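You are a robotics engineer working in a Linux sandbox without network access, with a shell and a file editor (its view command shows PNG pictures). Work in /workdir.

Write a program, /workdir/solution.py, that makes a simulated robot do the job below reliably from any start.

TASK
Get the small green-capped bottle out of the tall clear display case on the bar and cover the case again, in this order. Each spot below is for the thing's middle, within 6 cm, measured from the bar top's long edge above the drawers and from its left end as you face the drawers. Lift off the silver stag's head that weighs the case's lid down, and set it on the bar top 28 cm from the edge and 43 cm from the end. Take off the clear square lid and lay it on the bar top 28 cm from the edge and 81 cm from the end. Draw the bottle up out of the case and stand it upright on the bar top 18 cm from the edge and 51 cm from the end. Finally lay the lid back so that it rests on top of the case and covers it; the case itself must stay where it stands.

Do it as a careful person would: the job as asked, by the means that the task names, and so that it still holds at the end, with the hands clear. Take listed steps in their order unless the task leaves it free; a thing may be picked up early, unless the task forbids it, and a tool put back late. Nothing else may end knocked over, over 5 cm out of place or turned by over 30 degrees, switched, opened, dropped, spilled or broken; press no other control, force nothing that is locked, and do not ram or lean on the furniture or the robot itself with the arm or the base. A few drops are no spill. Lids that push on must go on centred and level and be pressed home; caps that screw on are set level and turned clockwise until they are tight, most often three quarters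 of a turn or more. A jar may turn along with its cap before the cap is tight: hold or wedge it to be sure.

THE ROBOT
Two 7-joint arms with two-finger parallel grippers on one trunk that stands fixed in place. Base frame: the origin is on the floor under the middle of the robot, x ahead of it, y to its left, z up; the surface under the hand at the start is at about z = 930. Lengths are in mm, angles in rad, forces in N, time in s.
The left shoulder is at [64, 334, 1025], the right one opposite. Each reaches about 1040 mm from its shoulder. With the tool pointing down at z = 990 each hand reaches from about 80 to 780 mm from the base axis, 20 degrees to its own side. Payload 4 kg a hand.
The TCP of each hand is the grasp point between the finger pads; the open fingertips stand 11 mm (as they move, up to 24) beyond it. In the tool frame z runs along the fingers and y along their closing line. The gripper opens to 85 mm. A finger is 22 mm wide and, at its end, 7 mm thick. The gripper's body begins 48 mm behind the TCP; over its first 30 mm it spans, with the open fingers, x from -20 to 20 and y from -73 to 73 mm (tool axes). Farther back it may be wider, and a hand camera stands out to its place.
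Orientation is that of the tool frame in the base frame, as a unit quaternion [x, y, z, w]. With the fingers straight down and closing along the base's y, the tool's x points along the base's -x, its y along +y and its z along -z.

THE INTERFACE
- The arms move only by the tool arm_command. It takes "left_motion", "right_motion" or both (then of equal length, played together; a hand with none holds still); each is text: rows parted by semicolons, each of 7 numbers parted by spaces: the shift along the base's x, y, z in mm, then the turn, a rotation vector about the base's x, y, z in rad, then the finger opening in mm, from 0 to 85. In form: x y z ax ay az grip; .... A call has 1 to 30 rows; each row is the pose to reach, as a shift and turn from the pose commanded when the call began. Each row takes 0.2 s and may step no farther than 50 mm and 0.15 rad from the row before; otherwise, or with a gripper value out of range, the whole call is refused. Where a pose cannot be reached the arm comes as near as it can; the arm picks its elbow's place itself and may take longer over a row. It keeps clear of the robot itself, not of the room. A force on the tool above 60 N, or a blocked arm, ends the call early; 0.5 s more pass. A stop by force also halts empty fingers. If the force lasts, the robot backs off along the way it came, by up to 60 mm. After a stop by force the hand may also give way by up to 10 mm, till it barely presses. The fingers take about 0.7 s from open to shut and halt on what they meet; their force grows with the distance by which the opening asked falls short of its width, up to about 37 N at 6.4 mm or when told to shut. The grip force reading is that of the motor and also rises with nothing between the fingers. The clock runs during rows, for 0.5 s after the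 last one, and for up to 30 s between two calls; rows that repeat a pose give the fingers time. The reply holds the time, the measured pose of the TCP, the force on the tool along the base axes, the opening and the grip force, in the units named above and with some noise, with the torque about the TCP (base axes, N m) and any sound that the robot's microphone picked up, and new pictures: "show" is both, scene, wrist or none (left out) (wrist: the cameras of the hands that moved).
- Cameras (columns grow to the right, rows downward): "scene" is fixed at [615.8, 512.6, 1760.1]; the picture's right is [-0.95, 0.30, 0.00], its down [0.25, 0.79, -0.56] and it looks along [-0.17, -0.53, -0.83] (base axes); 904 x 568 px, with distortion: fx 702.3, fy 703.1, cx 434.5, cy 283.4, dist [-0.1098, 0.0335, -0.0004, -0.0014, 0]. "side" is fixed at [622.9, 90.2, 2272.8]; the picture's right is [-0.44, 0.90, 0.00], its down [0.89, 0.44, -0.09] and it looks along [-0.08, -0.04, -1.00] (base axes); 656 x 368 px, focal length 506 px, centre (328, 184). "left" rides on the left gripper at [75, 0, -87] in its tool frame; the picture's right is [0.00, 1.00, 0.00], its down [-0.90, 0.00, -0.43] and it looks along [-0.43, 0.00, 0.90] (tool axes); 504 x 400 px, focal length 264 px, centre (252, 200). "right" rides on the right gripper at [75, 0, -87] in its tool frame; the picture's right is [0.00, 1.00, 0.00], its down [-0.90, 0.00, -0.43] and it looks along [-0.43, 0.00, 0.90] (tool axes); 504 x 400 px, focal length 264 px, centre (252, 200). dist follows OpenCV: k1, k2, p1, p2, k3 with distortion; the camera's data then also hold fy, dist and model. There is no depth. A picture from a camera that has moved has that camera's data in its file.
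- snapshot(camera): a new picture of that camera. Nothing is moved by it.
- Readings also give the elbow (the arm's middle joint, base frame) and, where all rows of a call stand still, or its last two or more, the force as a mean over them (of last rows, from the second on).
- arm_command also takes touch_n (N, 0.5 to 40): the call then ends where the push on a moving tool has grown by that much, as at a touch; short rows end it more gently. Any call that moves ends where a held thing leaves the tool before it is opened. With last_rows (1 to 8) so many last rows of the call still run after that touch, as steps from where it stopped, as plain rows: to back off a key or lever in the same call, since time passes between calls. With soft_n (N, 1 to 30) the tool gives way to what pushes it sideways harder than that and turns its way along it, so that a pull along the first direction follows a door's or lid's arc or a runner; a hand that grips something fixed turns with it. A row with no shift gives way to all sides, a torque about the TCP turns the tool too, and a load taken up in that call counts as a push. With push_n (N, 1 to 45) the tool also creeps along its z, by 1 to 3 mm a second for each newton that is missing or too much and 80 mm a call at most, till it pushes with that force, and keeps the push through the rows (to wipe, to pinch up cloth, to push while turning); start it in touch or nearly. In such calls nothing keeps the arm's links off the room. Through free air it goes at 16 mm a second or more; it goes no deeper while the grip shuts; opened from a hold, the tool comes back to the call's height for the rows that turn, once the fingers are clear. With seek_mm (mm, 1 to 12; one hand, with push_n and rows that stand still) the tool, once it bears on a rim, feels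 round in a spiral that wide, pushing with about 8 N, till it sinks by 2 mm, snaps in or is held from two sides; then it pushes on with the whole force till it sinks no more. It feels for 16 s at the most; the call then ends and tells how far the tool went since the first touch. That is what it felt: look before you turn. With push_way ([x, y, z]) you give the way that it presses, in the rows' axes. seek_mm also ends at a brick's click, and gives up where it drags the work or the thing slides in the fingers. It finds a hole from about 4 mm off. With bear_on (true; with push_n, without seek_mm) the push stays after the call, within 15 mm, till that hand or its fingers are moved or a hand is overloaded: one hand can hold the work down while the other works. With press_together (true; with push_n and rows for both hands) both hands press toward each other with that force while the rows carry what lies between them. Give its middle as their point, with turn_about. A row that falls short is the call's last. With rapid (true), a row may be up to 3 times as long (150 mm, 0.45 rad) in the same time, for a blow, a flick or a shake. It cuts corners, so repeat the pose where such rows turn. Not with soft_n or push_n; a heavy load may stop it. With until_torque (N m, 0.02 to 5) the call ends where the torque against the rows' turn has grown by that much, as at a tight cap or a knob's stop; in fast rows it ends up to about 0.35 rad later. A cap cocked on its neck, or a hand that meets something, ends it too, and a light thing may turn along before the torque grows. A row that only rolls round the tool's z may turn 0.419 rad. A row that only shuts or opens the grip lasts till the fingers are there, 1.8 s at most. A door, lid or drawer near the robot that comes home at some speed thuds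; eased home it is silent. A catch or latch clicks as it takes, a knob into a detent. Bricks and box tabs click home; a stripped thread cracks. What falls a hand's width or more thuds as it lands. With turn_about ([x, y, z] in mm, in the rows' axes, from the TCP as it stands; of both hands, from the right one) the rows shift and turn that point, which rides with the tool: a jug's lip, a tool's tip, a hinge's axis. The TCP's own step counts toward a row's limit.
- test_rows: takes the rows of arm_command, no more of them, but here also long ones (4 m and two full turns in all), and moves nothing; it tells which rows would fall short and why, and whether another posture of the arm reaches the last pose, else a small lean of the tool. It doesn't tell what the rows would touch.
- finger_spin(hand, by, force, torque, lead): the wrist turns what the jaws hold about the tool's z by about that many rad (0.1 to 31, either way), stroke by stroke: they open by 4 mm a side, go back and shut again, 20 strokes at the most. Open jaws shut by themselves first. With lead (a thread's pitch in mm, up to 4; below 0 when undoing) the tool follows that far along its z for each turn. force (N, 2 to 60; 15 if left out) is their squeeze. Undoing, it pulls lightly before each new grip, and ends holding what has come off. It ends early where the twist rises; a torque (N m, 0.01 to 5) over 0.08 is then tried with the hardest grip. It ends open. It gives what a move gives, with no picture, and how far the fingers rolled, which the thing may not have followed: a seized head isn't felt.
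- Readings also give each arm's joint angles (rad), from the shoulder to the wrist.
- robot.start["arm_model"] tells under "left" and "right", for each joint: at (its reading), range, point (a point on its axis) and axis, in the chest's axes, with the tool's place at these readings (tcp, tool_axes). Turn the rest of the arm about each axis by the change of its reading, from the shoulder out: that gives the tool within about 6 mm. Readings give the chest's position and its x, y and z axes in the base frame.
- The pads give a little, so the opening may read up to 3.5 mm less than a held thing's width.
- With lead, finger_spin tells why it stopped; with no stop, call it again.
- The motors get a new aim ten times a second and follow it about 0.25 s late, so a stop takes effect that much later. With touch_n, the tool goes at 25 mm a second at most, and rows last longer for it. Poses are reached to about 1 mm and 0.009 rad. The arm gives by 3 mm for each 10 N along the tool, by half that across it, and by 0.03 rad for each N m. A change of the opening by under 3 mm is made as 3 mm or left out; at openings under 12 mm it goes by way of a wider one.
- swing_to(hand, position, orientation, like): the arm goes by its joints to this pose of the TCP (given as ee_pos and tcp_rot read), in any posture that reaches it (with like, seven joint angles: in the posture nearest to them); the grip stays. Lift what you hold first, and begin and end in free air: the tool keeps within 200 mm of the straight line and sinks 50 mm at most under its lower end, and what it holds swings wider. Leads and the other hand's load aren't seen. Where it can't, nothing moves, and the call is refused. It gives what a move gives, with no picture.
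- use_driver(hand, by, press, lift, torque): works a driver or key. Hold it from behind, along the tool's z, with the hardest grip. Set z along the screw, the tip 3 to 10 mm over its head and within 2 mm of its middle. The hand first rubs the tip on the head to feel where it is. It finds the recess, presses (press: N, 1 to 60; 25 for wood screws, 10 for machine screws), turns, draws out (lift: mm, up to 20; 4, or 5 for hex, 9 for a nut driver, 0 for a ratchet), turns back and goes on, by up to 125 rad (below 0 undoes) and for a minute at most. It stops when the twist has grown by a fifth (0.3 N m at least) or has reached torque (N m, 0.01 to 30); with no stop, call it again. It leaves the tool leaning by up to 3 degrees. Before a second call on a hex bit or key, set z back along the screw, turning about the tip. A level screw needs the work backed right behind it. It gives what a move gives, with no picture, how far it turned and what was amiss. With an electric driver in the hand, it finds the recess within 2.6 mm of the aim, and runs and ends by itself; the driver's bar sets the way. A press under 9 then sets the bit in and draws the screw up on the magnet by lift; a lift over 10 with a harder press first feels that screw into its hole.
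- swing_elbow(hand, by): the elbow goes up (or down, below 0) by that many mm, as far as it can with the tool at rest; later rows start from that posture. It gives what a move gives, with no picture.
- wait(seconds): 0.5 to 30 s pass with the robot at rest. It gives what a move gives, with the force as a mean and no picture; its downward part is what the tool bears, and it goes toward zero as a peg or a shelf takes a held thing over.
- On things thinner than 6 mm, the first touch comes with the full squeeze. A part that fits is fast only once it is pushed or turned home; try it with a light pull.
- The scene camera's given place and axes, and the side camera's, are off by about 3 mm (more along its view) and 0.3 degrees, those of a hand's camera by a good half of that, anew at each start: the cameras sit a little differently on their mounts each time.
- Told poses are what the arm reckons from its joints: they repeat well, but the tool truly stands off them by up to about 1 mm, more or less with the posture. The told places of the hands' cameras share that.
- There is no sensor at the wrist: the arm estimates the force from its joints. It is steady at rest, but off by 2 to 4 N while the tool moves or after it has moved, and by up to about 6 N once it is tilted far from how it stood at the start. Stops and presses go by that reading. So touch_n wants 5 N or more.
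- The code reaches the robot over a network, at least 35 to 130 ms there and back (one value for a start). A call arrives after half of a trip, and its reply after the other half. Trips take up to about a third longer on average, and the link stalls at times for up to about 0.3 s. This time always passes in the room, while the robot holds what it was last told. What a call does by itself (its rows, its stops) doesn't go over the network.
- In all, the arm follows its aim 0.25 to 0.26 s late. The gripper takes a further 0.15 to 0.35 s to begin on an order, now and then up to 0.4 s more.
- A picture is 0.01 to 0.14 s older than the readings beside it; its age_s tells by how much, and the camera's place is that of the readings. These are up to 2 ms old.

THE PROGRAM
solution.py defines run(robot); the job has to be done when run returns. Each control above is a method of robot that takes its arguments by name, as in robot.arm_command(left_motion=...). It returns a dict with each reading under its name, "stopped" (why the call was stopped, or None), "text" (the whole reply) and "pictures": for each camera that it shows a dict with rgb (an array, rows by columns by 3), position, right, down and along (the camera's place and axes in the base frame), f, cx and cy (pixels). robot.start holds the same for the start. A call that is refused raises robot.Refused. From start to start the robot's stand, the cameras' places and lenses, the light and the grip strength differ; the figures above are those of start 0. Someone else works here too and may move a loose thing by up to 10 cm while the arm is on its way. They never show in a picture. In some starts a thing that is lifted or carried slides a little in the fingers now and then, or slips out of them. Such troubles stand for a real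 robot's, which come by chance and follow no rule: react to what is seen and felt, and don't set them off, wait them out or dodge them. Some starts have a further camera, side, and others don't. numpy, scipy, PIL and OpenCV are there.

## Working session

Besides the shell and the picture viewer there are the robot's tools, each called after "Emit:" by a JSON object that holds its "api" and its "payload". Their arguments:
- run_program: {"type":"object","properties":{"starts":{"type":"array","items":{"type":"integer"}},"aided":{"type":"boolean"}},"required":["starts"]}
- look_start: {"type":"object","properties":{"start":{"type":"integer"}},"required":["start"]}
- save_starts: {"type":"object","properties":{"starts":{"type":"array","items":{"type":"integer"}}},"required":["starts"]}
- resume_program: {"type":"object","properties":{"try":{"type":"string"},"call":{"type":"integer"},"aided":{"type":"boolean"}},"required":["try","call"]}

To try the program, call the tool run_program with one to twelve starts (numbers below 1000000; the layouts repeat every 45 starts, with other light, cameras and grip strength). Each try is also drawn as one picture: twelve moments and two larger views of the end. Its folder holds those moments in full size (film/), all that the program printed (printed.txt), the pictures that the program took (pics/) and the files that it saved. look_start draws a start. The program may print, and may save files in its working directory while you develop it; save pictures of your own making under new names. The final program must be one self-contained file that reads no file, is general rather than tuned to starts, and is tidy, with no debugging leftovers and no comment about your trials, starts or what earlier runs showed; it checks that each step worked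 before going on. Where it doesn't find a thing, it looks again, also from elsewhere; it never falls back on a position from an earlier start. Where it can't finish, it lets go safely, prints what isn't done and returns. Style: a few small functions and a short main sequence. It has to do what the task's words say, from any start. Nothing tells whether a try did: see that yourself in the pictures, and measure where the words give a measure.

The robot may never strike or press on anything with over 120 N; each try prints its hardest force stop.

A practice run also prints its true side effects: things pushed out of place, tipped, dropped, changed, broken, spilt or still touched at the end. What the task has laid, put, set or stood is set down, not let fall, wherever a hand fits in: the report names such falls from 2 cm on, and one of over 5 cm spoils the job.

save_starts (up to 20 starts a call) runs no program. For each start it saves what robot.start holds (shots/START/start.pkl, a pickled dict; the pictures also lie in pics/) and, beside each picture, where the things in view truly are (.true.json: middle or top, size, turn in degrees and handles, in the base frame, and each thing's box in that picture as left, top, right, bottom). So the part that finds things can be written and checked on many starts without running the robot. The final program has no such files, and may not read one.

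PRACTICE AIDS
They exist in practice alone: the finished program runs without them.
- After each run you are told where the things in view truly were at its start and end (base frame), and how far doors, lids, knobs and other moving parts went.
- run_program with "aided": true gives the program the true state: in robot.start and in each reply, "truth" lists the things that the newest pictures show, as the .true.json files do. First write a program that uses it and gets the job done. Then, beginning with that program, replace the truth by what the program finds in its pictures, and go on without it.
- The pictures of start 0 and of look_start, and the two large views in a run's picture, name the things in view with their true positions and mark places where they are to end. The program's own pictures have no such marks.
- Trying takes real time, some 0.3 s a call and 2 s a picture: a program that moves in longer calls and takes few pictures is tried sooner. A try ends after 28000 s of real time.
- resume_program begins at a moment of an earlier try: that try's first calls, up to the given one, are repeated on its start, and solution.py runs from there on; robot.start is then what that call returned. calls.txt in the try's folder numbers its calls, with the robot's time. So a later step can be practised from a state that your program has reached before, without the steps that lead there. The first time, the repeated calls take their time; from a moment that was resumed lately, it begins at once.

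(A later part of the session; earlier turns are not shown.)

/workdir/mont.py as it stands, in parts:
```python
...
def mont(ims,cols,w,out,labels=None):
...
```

Emit:
{"api": "resume_program", "payload": {"try": "runs/009_start0", "call": 86, "aided": true}}

```text
start 0: the program ran to its end; ended at 106 s after 6 calls; force stops 0; side effects: none; picture: runs/010_start0/film.png
truly, at the start (base frame, mm): stag head pourer middle [652.0, 49.0, 1099.0], turned 0.0 degrees; bar top top [748.0, 50.0, 930.0], turned -90.0 degrees; display case lid middle [650.0, 50.0, 1070.0], turned 0.0 degrees; clear display case middle [650.0, 50.0, 1000.0], turned 0.0 degrees
truly, at the end (base frame, mm): stag head pourer middle [651.0, 238.0, 956.0], turned 1.0 degrees; bar top top [748.0, 50.0, 930.0], turned -90.0 degrees; display case lid middle [652.0, -109.0, 933.0], turned 0.0 degrees; green-capped bottle middle [552.0, 156.0, 976.0], turned -90.0 degrees; clear display case middle [650.0, 51.0, 1000.0], turned 0.0 degrees; green bottle cap middle [552.0, 156.0, 1023.0], turned -90.0 degrees; ice cube middle [911.0, 103.0, 1020.0], turned -155.0 degrees; julep strainer middle [979.0, -145.0, 941.0], turned -94.0 degrees; ice cube middle [931.0, 112.0, 1035.0], turned -52.0 degrees; ice cube middle [940.0, 93.0, 1019.0], turned -63.0 degrees; right bar cupboard drawer middle [621.0, -250.0, 777.0], slid to 0.0 (shut 0.0, open 455.0); mixing glass middle [931.0, 113.0, 1005.0], turned -90.0 degrees; bar spoon middle [968.0, -86.0, 938.0], turned 174.0 degrees; hip flask cap middle [872.0, -393.0, 1022.0], turned -102.0 degrees; gift box lid middle [942.0, -352.0, 1053.0], turned to -0.0 degrees (shut 0.0, open 170.0); round hip flask middle [872.0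, -393.0, 977.0], turned -102.0 degrees
truly, parts that move: top left bar cupboard drawer slides from 0 (shut) to 455 (open) mm: 0 at the start, 0 to 0 on the way, 0 at the end; second left bar cupboard drawer slides from 0 (shut) to 455 (open) mm: 0 at the start, 0 to 0 on the way, 0 at the end; right bar cupboard drawer slides from 0 (shut) to 455 (open) mm: 0 at the start, 0 to 0 on the way, 0 at the end; gift box lid turns from 0 (shut) to 170 (open) degrees: -0 at the start, -0 to -0 on the way, -0 at the end
  -- lid held stag [651. 238. 956.] y1.0 t1; lid [ 651. -144. 1088.] y0.0 t0; case [ 650.   51. 1000.] y0.0 t0
      rel [ -0.1   0.4 -15.8]
go r t=103.3 pos [ 652.3  -94.4 1103.9] err 140.0 f [-0.6 -0.2 -1.5] w 60.4 gf 0.0 stopped in row 6 (right hand): the held thing left the tool; the comma heard: thud
  -- LOST stag [651. 238. 956.] y1.0 t1; lid [ 652. -109.  933.] y0.0 t0; case [ 650.   51. 1000.] y0.0 t0; bottle [552. 156. 976.] y-90.0 t0
  -- LOST stag [651. 238. 956.] y1.0 t1; lid [ 652. -109.  933.] y0.0 t0; case [ 650.   51. 1000.] y0.0 t0; bottle [552. 156. 976.] y-90.0 t0
  -- LOST stag [651. 238. 956.] y1.0 t1; lid [ 652. -109.  933.] y0.0 t0; case [ 650.   51. 1000.] y0.0 t0; bottle [552. 156. 976.] y-90.0 t0
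lost
```

```bash
cd /workdir && ls && ls dev runs && cat dev/t6.py
```

```text
dev
mont.py
pics
runs
shots
solution.py
start0
summ.py
v
dev:
kin.py
lib.py
lib2.py
rect.py
rel.py
t1.py
t2.py
t3.py
t4.py
t5.py
t6.py
t7.py

runs:
004_start1
005_start1
006_start0
006_start1
006_start2
006_start3
006_start4
007_start0
007_start2
007_start4
008_start4
009_start0
009_start4
010_start0
import numpy as np, pickle
from scipy.spatial.transform import Rotation as Rot
np.set_printoptions(precision=1, suppress=True, linewidth=200)
LEAN=np.radians(25)
class Trouble(Exception): pass
def attitude(heading, lean):
    return Rot.from_euler('yz', [-lean, heading]).as_matrix() @ np.diag([1.0, -1.0, -1.0])
def tip(w): return np.sqrt(57.15**2 - (37.6 - (85 - w) / 2)**2) - 31.5
def tcp_for(point, heading, w, lean=LEAN):
    return np.asarray(point, float) - attitude(heading, lean) @ np.array([-11, 0, tip(w)])
DATA=[]
class Hand:
    def __init__(s, robot, name):
        s.robot, s.name, s.last, s.grip = robot, name, robot.start, 85.0
        s.heading, s.lean = (-np.pi if name=='left' else np.pi), 0.0
    def rd(s, k): return np.array(s.last[s.name + '_' + k])
    @property
    def pos(s): return s.rd('ee_pos')
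    @property
    def rot(s): return Rot.from_quat(s.rd('tcp_rot')).as_matrix()
    def text(s, poses):
        return {s.name+'_motion':'; '.join(' '.join('%.4f' % v for v in np.r_[p-s.pos, Rot.from_matrix(R@s.rot.T).as_rotvec(), s.grip]) for p,R in poses)}
    def go(s, pos, heading=None, lean=None, grip=None, step=40, hold=0, **kw):
        if grip is not None: s.grip=grip
        a=np.r_[s.pos,s.heading,s.lean]; b=np.r_[pos, s.heading if heading is None else heading, s.lean if lean is None else lean]
        n=int(max(1,np.ceil(np.linalg.norm((b-a)[:3])/step),np.ceil(np.linalg.norm((b-a)[3:])/0.13)))
        way=[a+(b-a)*(i+1)/n for i in range(n)]+[b]*hold
        for i in range(0,len(way),20):
            s.last=s.robot.arm_command(**s.text([(w[:3],attitude(*w[3:])) for w in way[i:i+20]]),**kw)
            s.heading,s.lean=way[i:i+20][-1][3:]
            if s.last['stopped']: break
        print('go %s t=%.1f pos %s err %.1f f %s w %.1f gf %.1f %s' % (s.name[0], s.last['time'], s.pos, np.linalg.norm(s.pos-pos), s.rd('ft_force'), s.rd('grip_width'), s.rd('grip_force'), (s.last['stopped'] or '')[:70]), *[l for l in s.last['text'].split('\n') if 'heard' in l or 'reach' in l])
        if s.last['stopped'] and 'left the tool' in s.last['stopped']: s.see('LOST'); s.robot.wait(seconds=2); s.see('LOST'); s.see('LOST','scene'); raise Trouble('lost')
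        if not s.last['stopped'] and np.linalg.norm(s.pos-pos)>6 and 'touch_n' not in kw: raise Trouble('short')
    def by(s,d,**kw): s.go(s.pos+d,**kw)
    def fingers(s,g): s.go(s.pos,grip=g,hold=2)
    def see(s,label,cam=None):
        r=s.robot.snapshot(camera=cam or s.name)
        T={t['name']:t for t in r['truth'] if 'centre' in t}
        DATA.append(dict(label=label,pic=r['pictures'][cam or s.name],truth=T,pos=s.pos,rot=s.rot,w=s.rd('grip_width'),hand=s.name))
        print('  --',label,'; '.join('%s %s y%s t%s'%(k,np.array(T[n]['centre']),T[n]['yaw'],T[n]['tilt']) for k,n in NAMES.items() if n in T))
        return {k:(np.array(T[n]['centre']),np.radians(T[n]['yaw'])) for k,n in NAMES.items() if n in T}
NAMES=dict(stag='stag head pourer',lid='display case lid',case='clear display case',bottle='green-capped bottle')
def job(robot):
    L=Hand(robot,'left'); R=Hand(robot,'right')
    c=np.array([t for t in robot.start['truth'] if t['name']==NAMES['case']][0]['centre']); c[2]=1070
    c0=c.copy()
    q=-np.pi/2
    L.go([420,420,1180],q,LEAN); L.see('bar')
    L.go(c+[0,60,85],q,LEAN); T=L.see('stag far')
    s,yaw=T['stag']; g=tcp_for([s[0]-2,s[1]+31,1075],q,16)
    L.go(g+[0,15,35],grip=32); T=L.see('stag near')
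    s,yaw=T['stag']; g=tcp_for([s[0]-2,s[1]+31,1075],q,16)
    L.go(g,step=10); L.fingers(24); L.by([0,0,-8],step=0.8,touch_n=6)
    L.fingers(0); L.see('stag held'); g=L.pos
    L.by([0,0,15],step=8); L.see('stag held')
    L.go(g+[0,190,15],step=25); L.see('stag held')
    L.go(g+[0,190,-133],step=25); L.see('stag held')
    L.by([0,0,-18],step=1.5,touch_n=7); L.fingers(32)
    L.by([0,20,45],step=15); L.see('stag down')
    L.by([-20,0,120]); L.see('stag down')
    L.go([c0[0]-180,c0[1]+260,1180],0.0)
    R.go([400,-250,1180],0.0,LEAN); R.see('bar')
    R.go(c+[-31,0,70]); T=R.see('lid on case')
    l,yaw=T['lid']; g=tcp_for([l[0]-4,l[1],1066],0,74)
    R.go(g+[0,0,20]); T=R.see('lid on case')
    l,yaw=T['lid']; g=tcp_for([l[0]-4,l[1],1066],0,74)
    R.go(g,step=8); R.see('lid on case'); R.fingers(77); R.fingers(60); R.see('lid held')
    R.by([0,0,15],step=4); R.see('lid held')
    R.go(g+[0,-195,15],step=25); R.see('lid held')
    R.go(g+[0,-195,-127],step=25); R.see('lid held')
    R.by([0,0,-18],step=1.5,touch_n=7); R.fingers(85)
    R.by([-30,0,60],step=20); R.see('lid on bar')
    R.by([-100,-30,130]); R.see('lid on bar')
    L.go(c+[-31,0,70],grip=32); T=L.see('bottle in case')
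    b=T['bottle'][0]; g=tcp_for([b[0]-4,b[1],1040],0,20)
    L.go(g+[0,0,40]); T=L.see('bottle in case')
    b=T['bottle'][0]; g=tcp_for([b[0]-4,b[1],1040],0,20)
    L.go(g,step=5,touch_n=8); L.see('bottle in case')
    L.fingers(24); L.fingers(0)
    L.by([0,0,20],step=5); L.see('bottle held')
    L.go(g+[0,0,125],step=15); L.see('bottle held')
    d=np.array([-100,105,0])
    L.go(g+d+[0,0,125],step=20); L.see('bottle held')
    L.go(g+d+[0,0,-17],step=20); L.see('bottle held')
    L.by([0,0,-20],step=1.5,touch_n=7); L.fingers(50)
    L.by([-30,0,70],step=15); L.see('bottle on bar')
    L.by([-60,130,70],grip=85); L.see('bottle on bar')
    R.go(c+[-31,-195,20]); T=R.see('lid on bar')
    l,yaw=T['lid']; R.go(l+[-31,0,60]); T=R.see('lid on bar')
    l,yaw=T['lid']; yaw=(yaw+np.pi/4)%(np.pi/2)-np.pi/4
    g=tcp_for([l[0]-4*np.cos(yaw),l[1]-4*np.sin(yaw),934],yaw,85)
    R.go(g+[0,0,15],yaw); R.go(g,step=8); R.see('lid on bar'); R.by([0,0,-10],step=1,touch_n=6); R.by([0,0,4])
    R.fingers(77); R.fingers(60); R.see('lid held'); g=R.pos
    R.by([0,0,15],step=4); R.see('lid held')
    R.go(g+[0,0,155],0.0,step=25); T=R.see('lid held')
    off=T['lid'][0]-R.pos
    R.go(c-off+[0,0,15],step=25); T=R.see('lid held')
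    off=T['lid'][0]-R.pos; c[:2]=T['case'][0][:2]
    R.go(c-off+[0,0,6],step=25); R.see('lid held')
    R.by([0,0,-12],step=1,touch_n=6); R.see('lid held')
    R.fingers(85); R.go(c+[-31,0,70],step=15); R.see('lid on case')
    print(robot.test_rows(right_motion='0 0 30 0 0 0 85; 0 0 200 0 0 0 85'))
    print(robot.test_rows(right_motion='-100 0 0 0 0 0 85')['text'])
    R.by([-150,-200,40])
def run(robot):
    try: job(robot)
    except Trouble as e: print('TROUBLE',e)
    pickle.dump(DATA,open('data.pkl','wb'))
```

```bash
cd /workdir && cat dev/t7.py dev/rel.py dev/rect.py dev/kin.py mont.py; cat runs/009_start0/printed.txt | head -150
```

```text
def run(robot):
    R=Hand(robot,'right'); R.heading,R.lean,R.grip=0.0,LEAN,60
    p=R.pos
    def rel():
        T=R.see('lid held'); print('      rel',T['lid'][0]-R.pos)
    rel()
    try:
        for d in (190,0,190,0):
            R.go(p+[0,d,0],step=10); rel()
    except Trouble as e: print(e)
import pickle,sys,numpy as np
np.set_printoptions(precision=1,suppress=True)
N=dict(stag='stag head pourer',lid='display case lid',bottle='green-capped bottle')
for d in sys.argv[1:]:
    print(d)
    for e in pickle.load(open(d+'/data.pkl','rb')):
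        if 'held' in e['label']:
            t=e['truth'].get(N[e['label'].split()[0]])
            if t: print('  ',e['label'],e['pos'],'rel',np.array(t['centre'])-e['pos'],t['yaw'],t['tilt'],e['w'])
import cv2,numpy as np,pickle,sys
sys.path.insert(0,'.')
from mont import *
def project(p,P):
    d=np.asarray(P,float)-p['position']; z=d@p['along']; x=d@p['right']/z; y=d@p['down']/z
    if 'dist' in p:
        k1,k2,p1,p2,k3=p['dist']; r=x*x+y*y; g=1+k1*r+k2*r*r+k3*r**3
        x,y=x*g+2*p1*x*y+p2*(r+2*x*x), y*g+p1*(r+2*y*y)+2*p2*x*y
    return np.stack([p['cx']+p['f']*x,p['cy']+p.get('fy',p['f'])*y],-1)
if __name__=='__main__':
    ims=[]
    for s,c in((0,'side'),(10,'scene'),(5,'scene'),(25,'scene')):
        p=pickle.load(open(f'shots/{s}/start.pkl','rb'))['pictures'][c]
        Y,X=np.meshgrid(np.arange(800,-700,-1.6),np.arange(1250,250,-1.6))
        uv=project(p,np.dstack([X,Y,np.full_like(X,930)])).astype(np.float32)
        im=cv2.remap(p['rgb'][...,::-1].copy(),uv[...,0],uv[...,1],cv2.INTER_LINEAR)
        for y in(655,680,-555): cv2.line(im,(int((800-y)/1.6),0),(int((800-y)/1.6),700),(255,0,255),1)
        for x in(368,1120): cv2.line(im,(0,int((1250-x)/1.6)),(1000,int((1250-x)/1.6)),(255,0,255),1)
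        ims.append(im)
    mont(ims,2,938,'v/a.png')
import numpy as np,pickle,sys
from scipy.spatial.transform import Rotation as Rot
from scipy.optimize import least_squares
sys.path.insert(0,'dev')
from lib import tool
st=pickle.load(open('shots/0/start.pkl','rb'))
def fk(h,q):
    m=st['arm_model'][h]; R=np.eye(3); t=np.zeros(3)
    for a,p,ax,qi in zip(m['at'],m['point'],m['axis'],q):
        r=Rot.from_rotvec(np.array(ax)/np.linalg.norm(ax)*(qi-a)).as_matrix(); p=np.array(p)
        t=t+R@(p-r@p); R=R@r
    return R@np.array(m['tcp'])+t+np.array(st['chest position']), R@np.array(m['tool_axes']).T
def ik(h,p,R,q0=None):
    m=st['arm_model'][h]; rg=np.array(m['range']); q0=np.array(m['at']) if q0 is None else q0
    def f(q):
        a,b=fk(h,q); return np.r_[a-p,300*Rot.from_matrix(b@R.T).as_rotvec(),0.3*(q-q0)]
    r=least_squares(f,np.clip(q0,rg[:,0]+1e-3,rg[:,1]-1e-3),bounds=(rg[:,0],rg[:,1]))
    return r.x,np.linalg.norm(r.fun[:6])
if __name__=='__main__':
  np.set_printoptions(precision=2,suppress=True,linewidth=150)
  for h in('left','right'):
    for c in([650,50],[650,0],[600,-50],[550,0],[750,0],[650,-100]):
        for z in(1060,1120,1190):
            for p in range(0,60,3):
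                q,e=ik(h,np.array([*c,z]),tool(0,np.radians(p)))
                if e<0.5 and q[3]>0.3: break
            print(h,c,z,'pitch',p,q)
import cv2,numpy as np
def mont(ims,cols,w,out,labels=None):
    tiles=[]
    h=int(ims[0].shape[0]*w/ims[0].shape[1])
    for i,im in enumerate(ims):
        t=cv2.resize(im,(w,h),interpolation=cv2.INTER_AREA if im.shape[1]>w else cv2.INTER_CUBIC)
        if t.ndim==2: t=cv2.cvtColor(t,cv2.COLOR_GRAY2BGR)
        if labels is not None: cv2.putText(t,str(labels[i]),(4,16),0,0.55,(0,255,255),1,cv2.LINE_AA)
        tiles.append(t)
    while len(tiles)%cols: tiles.append(np.zeros_like(tiles[0]))
    cv2.imwrite(out,np.vstack([np.hstack(tiles[i:i+cols]) for i in range(0,len(tiles),cols)]))
go l t=3.2 pos [ 420.1  420.5 1180.5] err 0.7 f [-3.1  0.4 -0.4] w 85.2 gf 0.0 
  -- bar stag [ 652.   49. 1099.] y0.0 t1; lid [ 650.   50. 1070.] y0.0 t0; case [ 650.   50. 1000.] y0.0 t0
go l t=6.0 pos [ 649.5  109.3 1154.1] err 1.2 f [-1.9  0.7  1.3] w 85.2 gf 0.0 
  -- stag far stag [ 652.   49. 1099.] y0.0 t1; lid [ 650.   50. 1070.] y0.0 t0; case [ 650.   50. 1000.] y0.0 t0
go l t=7.7 pos [ 650.    96.1 1138.4] err 0.6 f [-1.   1.5 -0.9] w 32.0 gf 0.0 
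  -- stag near stag [ 652.   49. 1099.] y0.0 t1; lid [ 650.   50. 1070.] y0.0 t0; case [ 650.   50. 1000.] y0.0 t0
go l t=9.2 pos [ 650.1   81.8 1102.5] err 1.0 f [-2.1  1.7 -0.2] w 32.0 gf 0.0 
go l t=10.4 pos [ 650.1   81.1 1102.7] err 0.7 f [-1.9  0.4 -0.7] w 24.0 gf 0.0 
go l t=13.0 pos [ 650.2   81.1 1098.9] err 4.2 f [-1.8  0.2  1.2] w 24.0 gf 0.8 stopped in row 10 (left hand): the force on the tool changed by as muc
go l t=14.2 pos [ 650.2   81.2 1099.3] err 0.4 f [-3.   0.1  0.5] w 15.6 gf 37.0 
  -- stag held stag [ 650.   49. 1100.] y0.0 t2; lid [ 650.   50. 1070.] y0.0 t0; case [ 650.   50. 1000.] y0.0 t0
go l t=15.3 pos [ 650.1   80.7 1114.1] err 0.5 f [-1.3 -0.4 -0.8] w 15.6 gf 36.5 
  -- stag held stag [ 650.   48. 1114.] y1.0 t2; lid [ 650.   50. 1070.] y0.0 t0; case [ 650.   50. 1000.] y0.0 t0
go l t=17.7 pos [ 650.1  271.4 1113.8] err 0.5 f [-1.7  1.  -1.8] w 15.6 gf 36.5 
  -- stag held stag [ 650.  239. 1114.] y1.0 t2; lid [ 650.   50. 1070.] y0.0 t0; case [ 650.   50. 1000.] y0.0 t0
go l t=19.7 pos [650.1 271.2 966.4] err 0.1 f [-2.8  0.7  0.4] w 15.6 gf 37.1 
  -- stag held stag [650. 239. 966.] y1.0 t2; lid [ 650.   50. 1070.] y0.0 t0; case [ 650.   50. 1000.] y0.0 t0
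go l t=22.7 pos [650.3 271.  956.6] err 8.2 f [-3.2  0.5  1. ] w 15.6 gf 37.1 stopped in row 11 (left hand): the force on the tool changed by as muc
go l t=23.9 pos [650.3 270.9 956.6] err 0.1 f [-2.6  1.1 -0.1] w 31.6 gf 0.1 
go l t=25.3 pos [ 649.7  291.4 1001.3] err 0.8 f [-1.9  0.  -1.6] w 31.6 gf 0.0 
  -- stag down stag [651. 238. 956.] y1.0 t1; lid [ 650.   50. 1070.] y0.0 t0; case [ 650.   50. 1000.] y0.0 t0
go l t=27.0 pos [ 630.4  291.3 1121.8] err 0.9 f [-2.9  0.7 -0.1] w 31.6 gf 0.1 
  -- stag down stag [651. 238. 956.] y1.0 t1; lid [ 650.   50. 1070.] y0.0 t0; case [ 650.   50. 1000.] y0.0 t0
go l t=30.6 pos [ 469.8  310.2 1180.2] err 0.3 f [-1.5 -2.8 -1.3] w 31.6 gf 0.0 
go r t=36.8 pos [ 399.7 -250.  1180. ] err 0.3 f [ 1.6  1.5 -2.1] w 85.2 gf 0.1 
  -- bar stag [651. 238. 956.] y1.0 t1; lid [ 650.   50. 1070.] y0.0 t0; case [ 650.   50. 1000.] y0.0 t0
go r t=40.3 pos [ 618.8   49.7 1140.9] err 1.0 f [ 0.9 -0.8 -2.6] w 85.2 gf 0.1 
  -- lid on case stag [651. 238. 956.] y1.0 t1; lid [ 650.   50. 1070.] y0.0 t0; case [ 650.   50. 1000.] y0.0 t0
go r t=42.2 pos [ 649.6   50.3 1104.5] err 0.6 f [-0.9  0.1 -0.5] w 85.2 gf 0.1 
  -- lid on case stag [651. 238. 956.] y1.0 t1; lid [ 650.   50. 1070.] y0.0 t0; case [ 650.   50. 1000.] y0.0 t0
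go r t=44.3 pos [ 648.8   50.5 1084.1] err 1.1 f [-0.9  0.2  0. ] w 85.2 gf 0.1 
  -- lid on case stag [651. 238. 956.] y1.0 t1; lid [ 650.   50. 1070.] y0.0 t0; case [ 650.   50. 1000.] y0.0 t0
go r t=45.6 pos [ 648.7   50.4 1084.2] err 0.2 f [-1.   0.7 -0.2] w 77.2 gf 0.0 
go r t=46.8 pos [ 648.5   50.4 1084.8] err 0.6 f [0.7 0.5 1. ] w 74.0 gf 37.3 
  -- lid held stag [651. 238. 956.] y1.0 t1; lid [ 650.   51. 1070.] y0.0 t0; case [ 650.   50. 1000.] y0.0 t0
go r t=48.4 pos [ 649.1   50.4 1099.3] err 0.8 f [ 0.   1.2 -1.7] w 74.0 gf 36.8 
  -- lid held stag [651. 238. 956.] y1.0 t1; lid [ 650.   51. 1084.] y0.0 t0; case [ 650.   51. 1000.] y0.0 t0
go r t=50.7 pos [ 648.8 -144.7 1100.4] err 0.7 f [-0.4 -0.2 -2. ] w 74.0 gf 36.4 
  -- lid held stag [651. 238. 956.] y1.0 t1; lid [ 650. -145. 1082.] y0.0 t3; case [ 650.   51. 1000.] y0.0 t0
go r t=52.8 pos [ 649.7 -145.9  957.4] err 1.1 f [-0.7  1.9 -0.2] w 74.0 gf 37.1 
  -- lid held stag [651. 238. 956.] y1.0 t1; lid [ 651. -145.  939.] y0.0 t3; case [ 650.   51. 1000.] y0.0 t0
go r t=55.4 pos [ 649.9 -145.3  951.3] err 11.9 f [-1.3 -0.5  0.1] w 74.0 gf 37.1 stopped in row 9 (right hand): the force on the tool changed by as muc
go r t=56.6 pos [ 649.9 -145.1  951.4] err 0.2 f [-0.7 -1.  -0.9] w 85.2 gf 0.0 
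go r t=58.0 pos [ 619.5 -146.1 1010.9] err 1.2 f [-0.2 -0.8 -1.3] w 85.2 gf 0.0 
  -- lid on bar stag [651. 238. 956.] y1.0 t1; lid [ 651. -145.  933.] y0.0 t0; case [ 650.   51. 1000.] y0.0 t0
go r t=59.9 pos [ 519.4 -175.1 1141.3] err 1.1 f [ 0.4 -1.3 -1.9] w 85.2 gf 0.1 
  -- lid on bar stag [651. 238. 956.] y1.0 t1; lid [ 651. -145.  933.] y0.0 t0; case [ 650.   51. 1000.] y0.0 t0
go l t=62.2 pos [ 619.8   49.3 1140.1] err 1.1 f [-2.  -1.7  0.1] w 31.6 gf 0.0 
  -- bottle in case stag [651. 238. 956.] y1.0 t1; lid [ 651. -145.  933.] y0.0 t0; case [ 650.   51. 1000.] y0.0 t0; bottle [ 650.   51. 1004.] y-90.0 t0
go l t=63.4 pos [ 645.1   50.9 1107.6] err 0.2 f [-1.2 -1.1  0.2] w 31.6 gf 0.1 
  -- bottle in case stag [651. 238. 956.] y1.0 t1; lid [ 651. -145.  933.] y0.0 t0; case [ 650.   51. 1000.] y0.0 t0; bottle [ 650.   51. 1004.] y-90.0 t0
go l t=65.7 pos [ 644.5   51.1 1067.5] err 0.8 f [-1.6 -0.6 -0.4] w 31.6 gf 0.1 
  -- bottle in case stag [651. 238. 956.] y1.0 t1; lid [ 651. -145.  933.] y0.0 t0; case [ 650.   51. 1000.] y0.0 t0; bottle [ 650.   51. 1004.] y-90.0 t0
go l t=67.0 pos [ 644.7   51.4 1067.8] err 0.5 f [-1.5 -2.5  1. ] w 23.6 gf 0.0 
go l t=68.2 pos [ 644.7   51.4 1067.4] err 0.4 f [-1.3 -1.1  0.8] w 21.2 gf 36.9 
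go l t=69.7 pos [ 644.6   51.4 1087.5] err 0.1 f [-0.8 -0.4 -2.5] w 21.2 gf 36.9 
  -- bottle held stag [651. 238. 956.] y1.0 t1; lid [ 651. -145.  933.] y0.0 t0; case [ 650.   51. 1000.] y0.0 t0; bottle [ 650.   50. 1025.] y-90.0 t0
go l t=72.0 pos [ 645.3   50.7 1191.9] err 0.8 f [-1.3 -1.  -1.2] w 21.2 gf 36.7 
  -- bottle held stag [651. 238. 956.] y1.0 t1; lid [ 651. -145.  933.] y0.0 t0; case [ 650.   51. 1000.] y0.0 t0; bottle [ 651.   50. 1130.] y-89.0 t0
go l t=74.4 pos [ 544.8  156.2 1193.4] err 0.9 f [-0.6 -1.9 -1. ] w 21.2 gf 37.0 
  -- bottle held stag [651. 238. 956.] y1.0 t1; lid [ 651. -145.  933.] y0.0 t0; case [ 650.   51. 1000.] y0.0 t0; bottle [ 550.  155. 1131.] y-90.0 t1
go l t=76.8 pos [ 545.1  156.2 1050.6] err 0.3 f [-2.2 -2.   0.2] w 21.2 gf 37.0 
  -- bottle held stag [651. 238. 956.] y1.0 t1; lid [ 651. -145.  933.] y0.0 t0; case [ 650.   51. 1000.] y0.0 t0; bottle [551. 155. 988.] y-90.0 t0
go l t=80.1 pos [ 546.2  156.2 1039. ] err 8.5 f [-2.8  0.7  1.1] w 21.2 gf 37.0 stopped in row 13 (left hand): the force on the tool changed by as muc
go l t=81.3 pos [ 546.   156.2 1039. ] err 0.2 f [-2.2  0.4  0. ] w 50.0 gf 0.0 
go l t=83.2 pos [ 515.6  155.8 1109.1] err 0.6 f [-1.4 -2.4 -1.6] w 50.0 gf 0.1 
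  -- bottle on bar stag [651. 238. 956.] y1.0 t1; lid [ 651. -145.  933.] y0.0 t0; case [ 650.   51. 1000.] y0.0 t0; bottle [552. 156. 976.] y-90.0 t0
go l t=85.5 pos [ 455.6  285.9 1178.7] err 0.4 f [-2.3 -1.6 -0.6] w 84.8 gf 0.0 
  -- bottle on bar stag [651. 238. 956.] y1.0 t1; lid [ 651. -145.  933.] y0.0 t0; case [ 650.   51. 1000.] y0.0 t0; bottle [552. 156. 976.] y-90.0 t0
go r t=86.8 pos [ 619.4 -145.  1089.6] err 0.6 f [-0.7  0.8 -0.1] w 85.2 gf 0.1 
  -- lid on bar stag [651. 238. 956.] y1.0 t1; lid [ 651. -145.  933.] y0.0 t0; case [ 650.   51. 1000.] y0.0 t0; bottle [552. 156. 976.] y-90.0 t0
go r t=88.8 pos [ 620.3 -145.6  994.1] err 1.3 f [-0.9  0.3 -1.2] w 85.2 gf 0.1 
  -- lid on bar stag [651. 238. 956.] y1.0 t1; lid [ 651. -145.  933.] y0.0 t0; case [ 650.   51. 1000.] y0.0 t0; bottle [552. 156. 976.] y-90.0 t0
go r t=90.1 pos [ 652.3 -144.7  963.5] err 0.7 f [ 0.3 -1.5 -0.1] w 85.2 gf 0.0 
go r t=91.1 pos [ 652.  -145.7  948.8] err 0.8 f [ 0.4 -0.2  0.8] w 85.2 gf 0.0 
  -- lid on bar stag [651. 238. 956.] y1.0 t1; lid [ 651. -145.  933.] y0.0 t0; case [ 650.   51. 1000.] y0.0 t0; bottle [552. 156. 976.] y-90.0 t0
go r t=94.0 pos [ 652.  -144.9  944.2] err 5.5 f [0.  0.6 1.9] w 85.2 gf 0.5 stopped in row 10 (right hand): the force on the tool changed by as mu
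go r t=94.8 pos [ 651.6 -145.4  947.3] err 1.1 f [ 0.2  0.  -0.9] w 85.2 gf 0.1 
go r t=96.1 pos [ 651.2 -145.2  947.7] err 0.6 f [-0.4  0.8 -0.9] w 77.2 gf 0.1 
go r t=98.0 pos [ 651.4 -145.2  948.3] err 0.6 f [0.  1.1 0.6] w 74.0 gf 36.2 
  -- lid held stag [651. 238. 956.] y1.0 t1; lid [ 651. -145.  933.] y0.0 t0; case [ 650.   51. 1000.] y0.0 t0; bottle [552. 156. 976.] y-90.0 t0
go r t=99.6 pos [ 651.  -145.6  962.1] err 1.3 f [-1.2 -0.8 -2.6] w 74.0 gf 36.7 
  -- lid held stag [651. 238. 956.] y1.0 t1; lid [ 651. -145.  947.] y0.0 t0; case [ 650.   51. 1000.] y0.0 t0; bottle [552. 156. 976.] y-90.0 t0
go r t=101.5 pos [ 651.  -144.7 1104. ] err 0.9 f [-1.4  1.1 -0.9] w 74.0 gf 37.3 
  -- lid held stag [651. 238. 956.] y1.0 t1; lid [ 651. -144. 1089.] y0.0 t0; case [ 650.   51. 1000.] y0.0 t0; bottle [552. 156. 976.] y-90.0 t0
go r t=103.0 pos [ 651.5  -53.2 1101.5] err 102.5 f [-1.4  0.5 -2.6] w 60.4 gf 0.1 stopped in row 4 (right hand): the held thing left the tool; the comma heard: thud
  -- LOST stag [651. 238. 956.] y1.0 t1; lid [650. -95. 933.] y0.0 t0; case [ 650.   51. 1000.] y0.0 t0; bottle [552. 156. 976.] y-90.0 t0
  -- LOST stag [651. 238. 956.] y1.0 t1; lid [650. -95. 933.] y0.0 t0; case [ 650.   51. 1000.] y0.0 t0; bottle [552. 156. 976.] y-90.0 t0
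  -- LOST stag [651. 238. 956.] y1.0 t1; lid [650. -95. 933.] y0.0 t0; case [ 650.   51. 1000.] y0.0 t0; bottle [552. 156. 976.] y-90.0 t0
TROUBLE lost
```

```bash
cd /workdir && cat runs/009_start0/calls.txt | sed -n 1,12p | cut -c1-220; cat shots/0/pics/*scene*.true.json | python3 -c "
import json,sys
d=json.load(sys.stdin)
print(type(d))
for t in (d if isinstance(d,list) else d.get('things',d)): print(t)
" | cut -c1-260; ls runs/009_start0 runs/009_start0/film
```

```text
1 3.2 s arm_command
2 3.3 s snapshot
3 6.0 s arm_command
4 6.2 s snapshot
5 7.7 s arm_command
6 7.8 s snapshot
7 9.2 s arm_command
8 10.4 s arm_command
9 13.0 s arm_command
10 14.2 s arm_command
11 14.3 s snapshot
12 15.3 s arm_command
<class 'dict'>
{'name': 'stag head pourer', 'centre': [652.0, 49.0, 1099.0], 'size': [65.0, 70.0, 55.0], 'yaw': 0.0, 'tilt': 1, 'foot_top_z': [1071.0, 1128.0], 'box': [246, 261, 307, 328]}
{'name': 'bar top', 'top': [748.0, 50.0, 930.0], 'size': [1210.0, 745.0], 'yaw': -90.0, 'box': [-44, 45, 626, 593]}
{'name': 'display case lid', 'centre': [650.0, 50.0, 1070.0], 'size': [74.0, 74.0, 6.0], 'yaw': 0.0, 'tilt': 0, 'foot_top_z': [1067.0, 1073.0], 'box': [250, 271, 325, 339]}
{'name': 'clear display case', 'centre': [650.0, 50.0, 1000.0], 'size': [72.0, 72.0, 140.0], 'yaw': 0.0, 'tilt': 0, 'foot_top_z': [930.0, 1070.0], 'box': [262, 323, 337, 390]}
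runs/009_start0:
calls.txt
data.pkl
film
film.png
pics
printed.txt
solution.py

runs/009_start0/film:
00_0s.png
01_13s.png
02_20s.png
03_31s.png
04_42s.png
05_55s.png
06_62s.png
07_74s.png
08_85s.png
09_98s.png
10_106s.png
11_106s.png
```

```bash
cd /workdir && python3 - <<'E'
import pickle,cv2,sys
sys.path.insert(0,'.')
from mont import *
D=pickle.load(open('runs/009_start0/data.pkl','rb'))
print([(i,e['label']) for i,e in enumerate(D)])
idx=[0,1,2,3,7,9,10,11,13,17,18,19,26,28,29,32]
mont([D[i]['pic']['rgb'][...,::-1] for i in idx],4,440,'v/a.png',[f"{i} {D[i]['label']}" for i in idx])
E
```

```text
[(0, 'bar'), (1, 'stag far'), (2, 'stag near'), (3, 'stag held'), (4, 'stag held'), (5, 'stag held'), (6, 'stag held'), (7, 'stag down'), (8, 'stag down'), (9, 'bar'), (10, 'lid on case'), (11, 'lid on case'), (12, 'lid on case'), (13, 'lid held'), (14, 'lid held'), (15, 'lid held'), (16, 'lid held'), (17, 'lid on bar'), (18, 'lid on bar'), (19, 'bottle in case'), (20, 'bottle in case'), (21, 'bottle in case'), (22, 'bottle held'), (23, 'bottle held'), (24, 'bottle held'), (25, 'bottle held'), (26, 'bottle on bar'), (27, 'bottle on bar'), (28, 'lid on bar'), (29, 'lid on bar'), (30, 'lid on bar'), (31, 'lid held'), (32, 'lid held'), (33, 'lid held'), (34, 'LOST'), (35, 'LOST'), (36, 'LOST')]
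```

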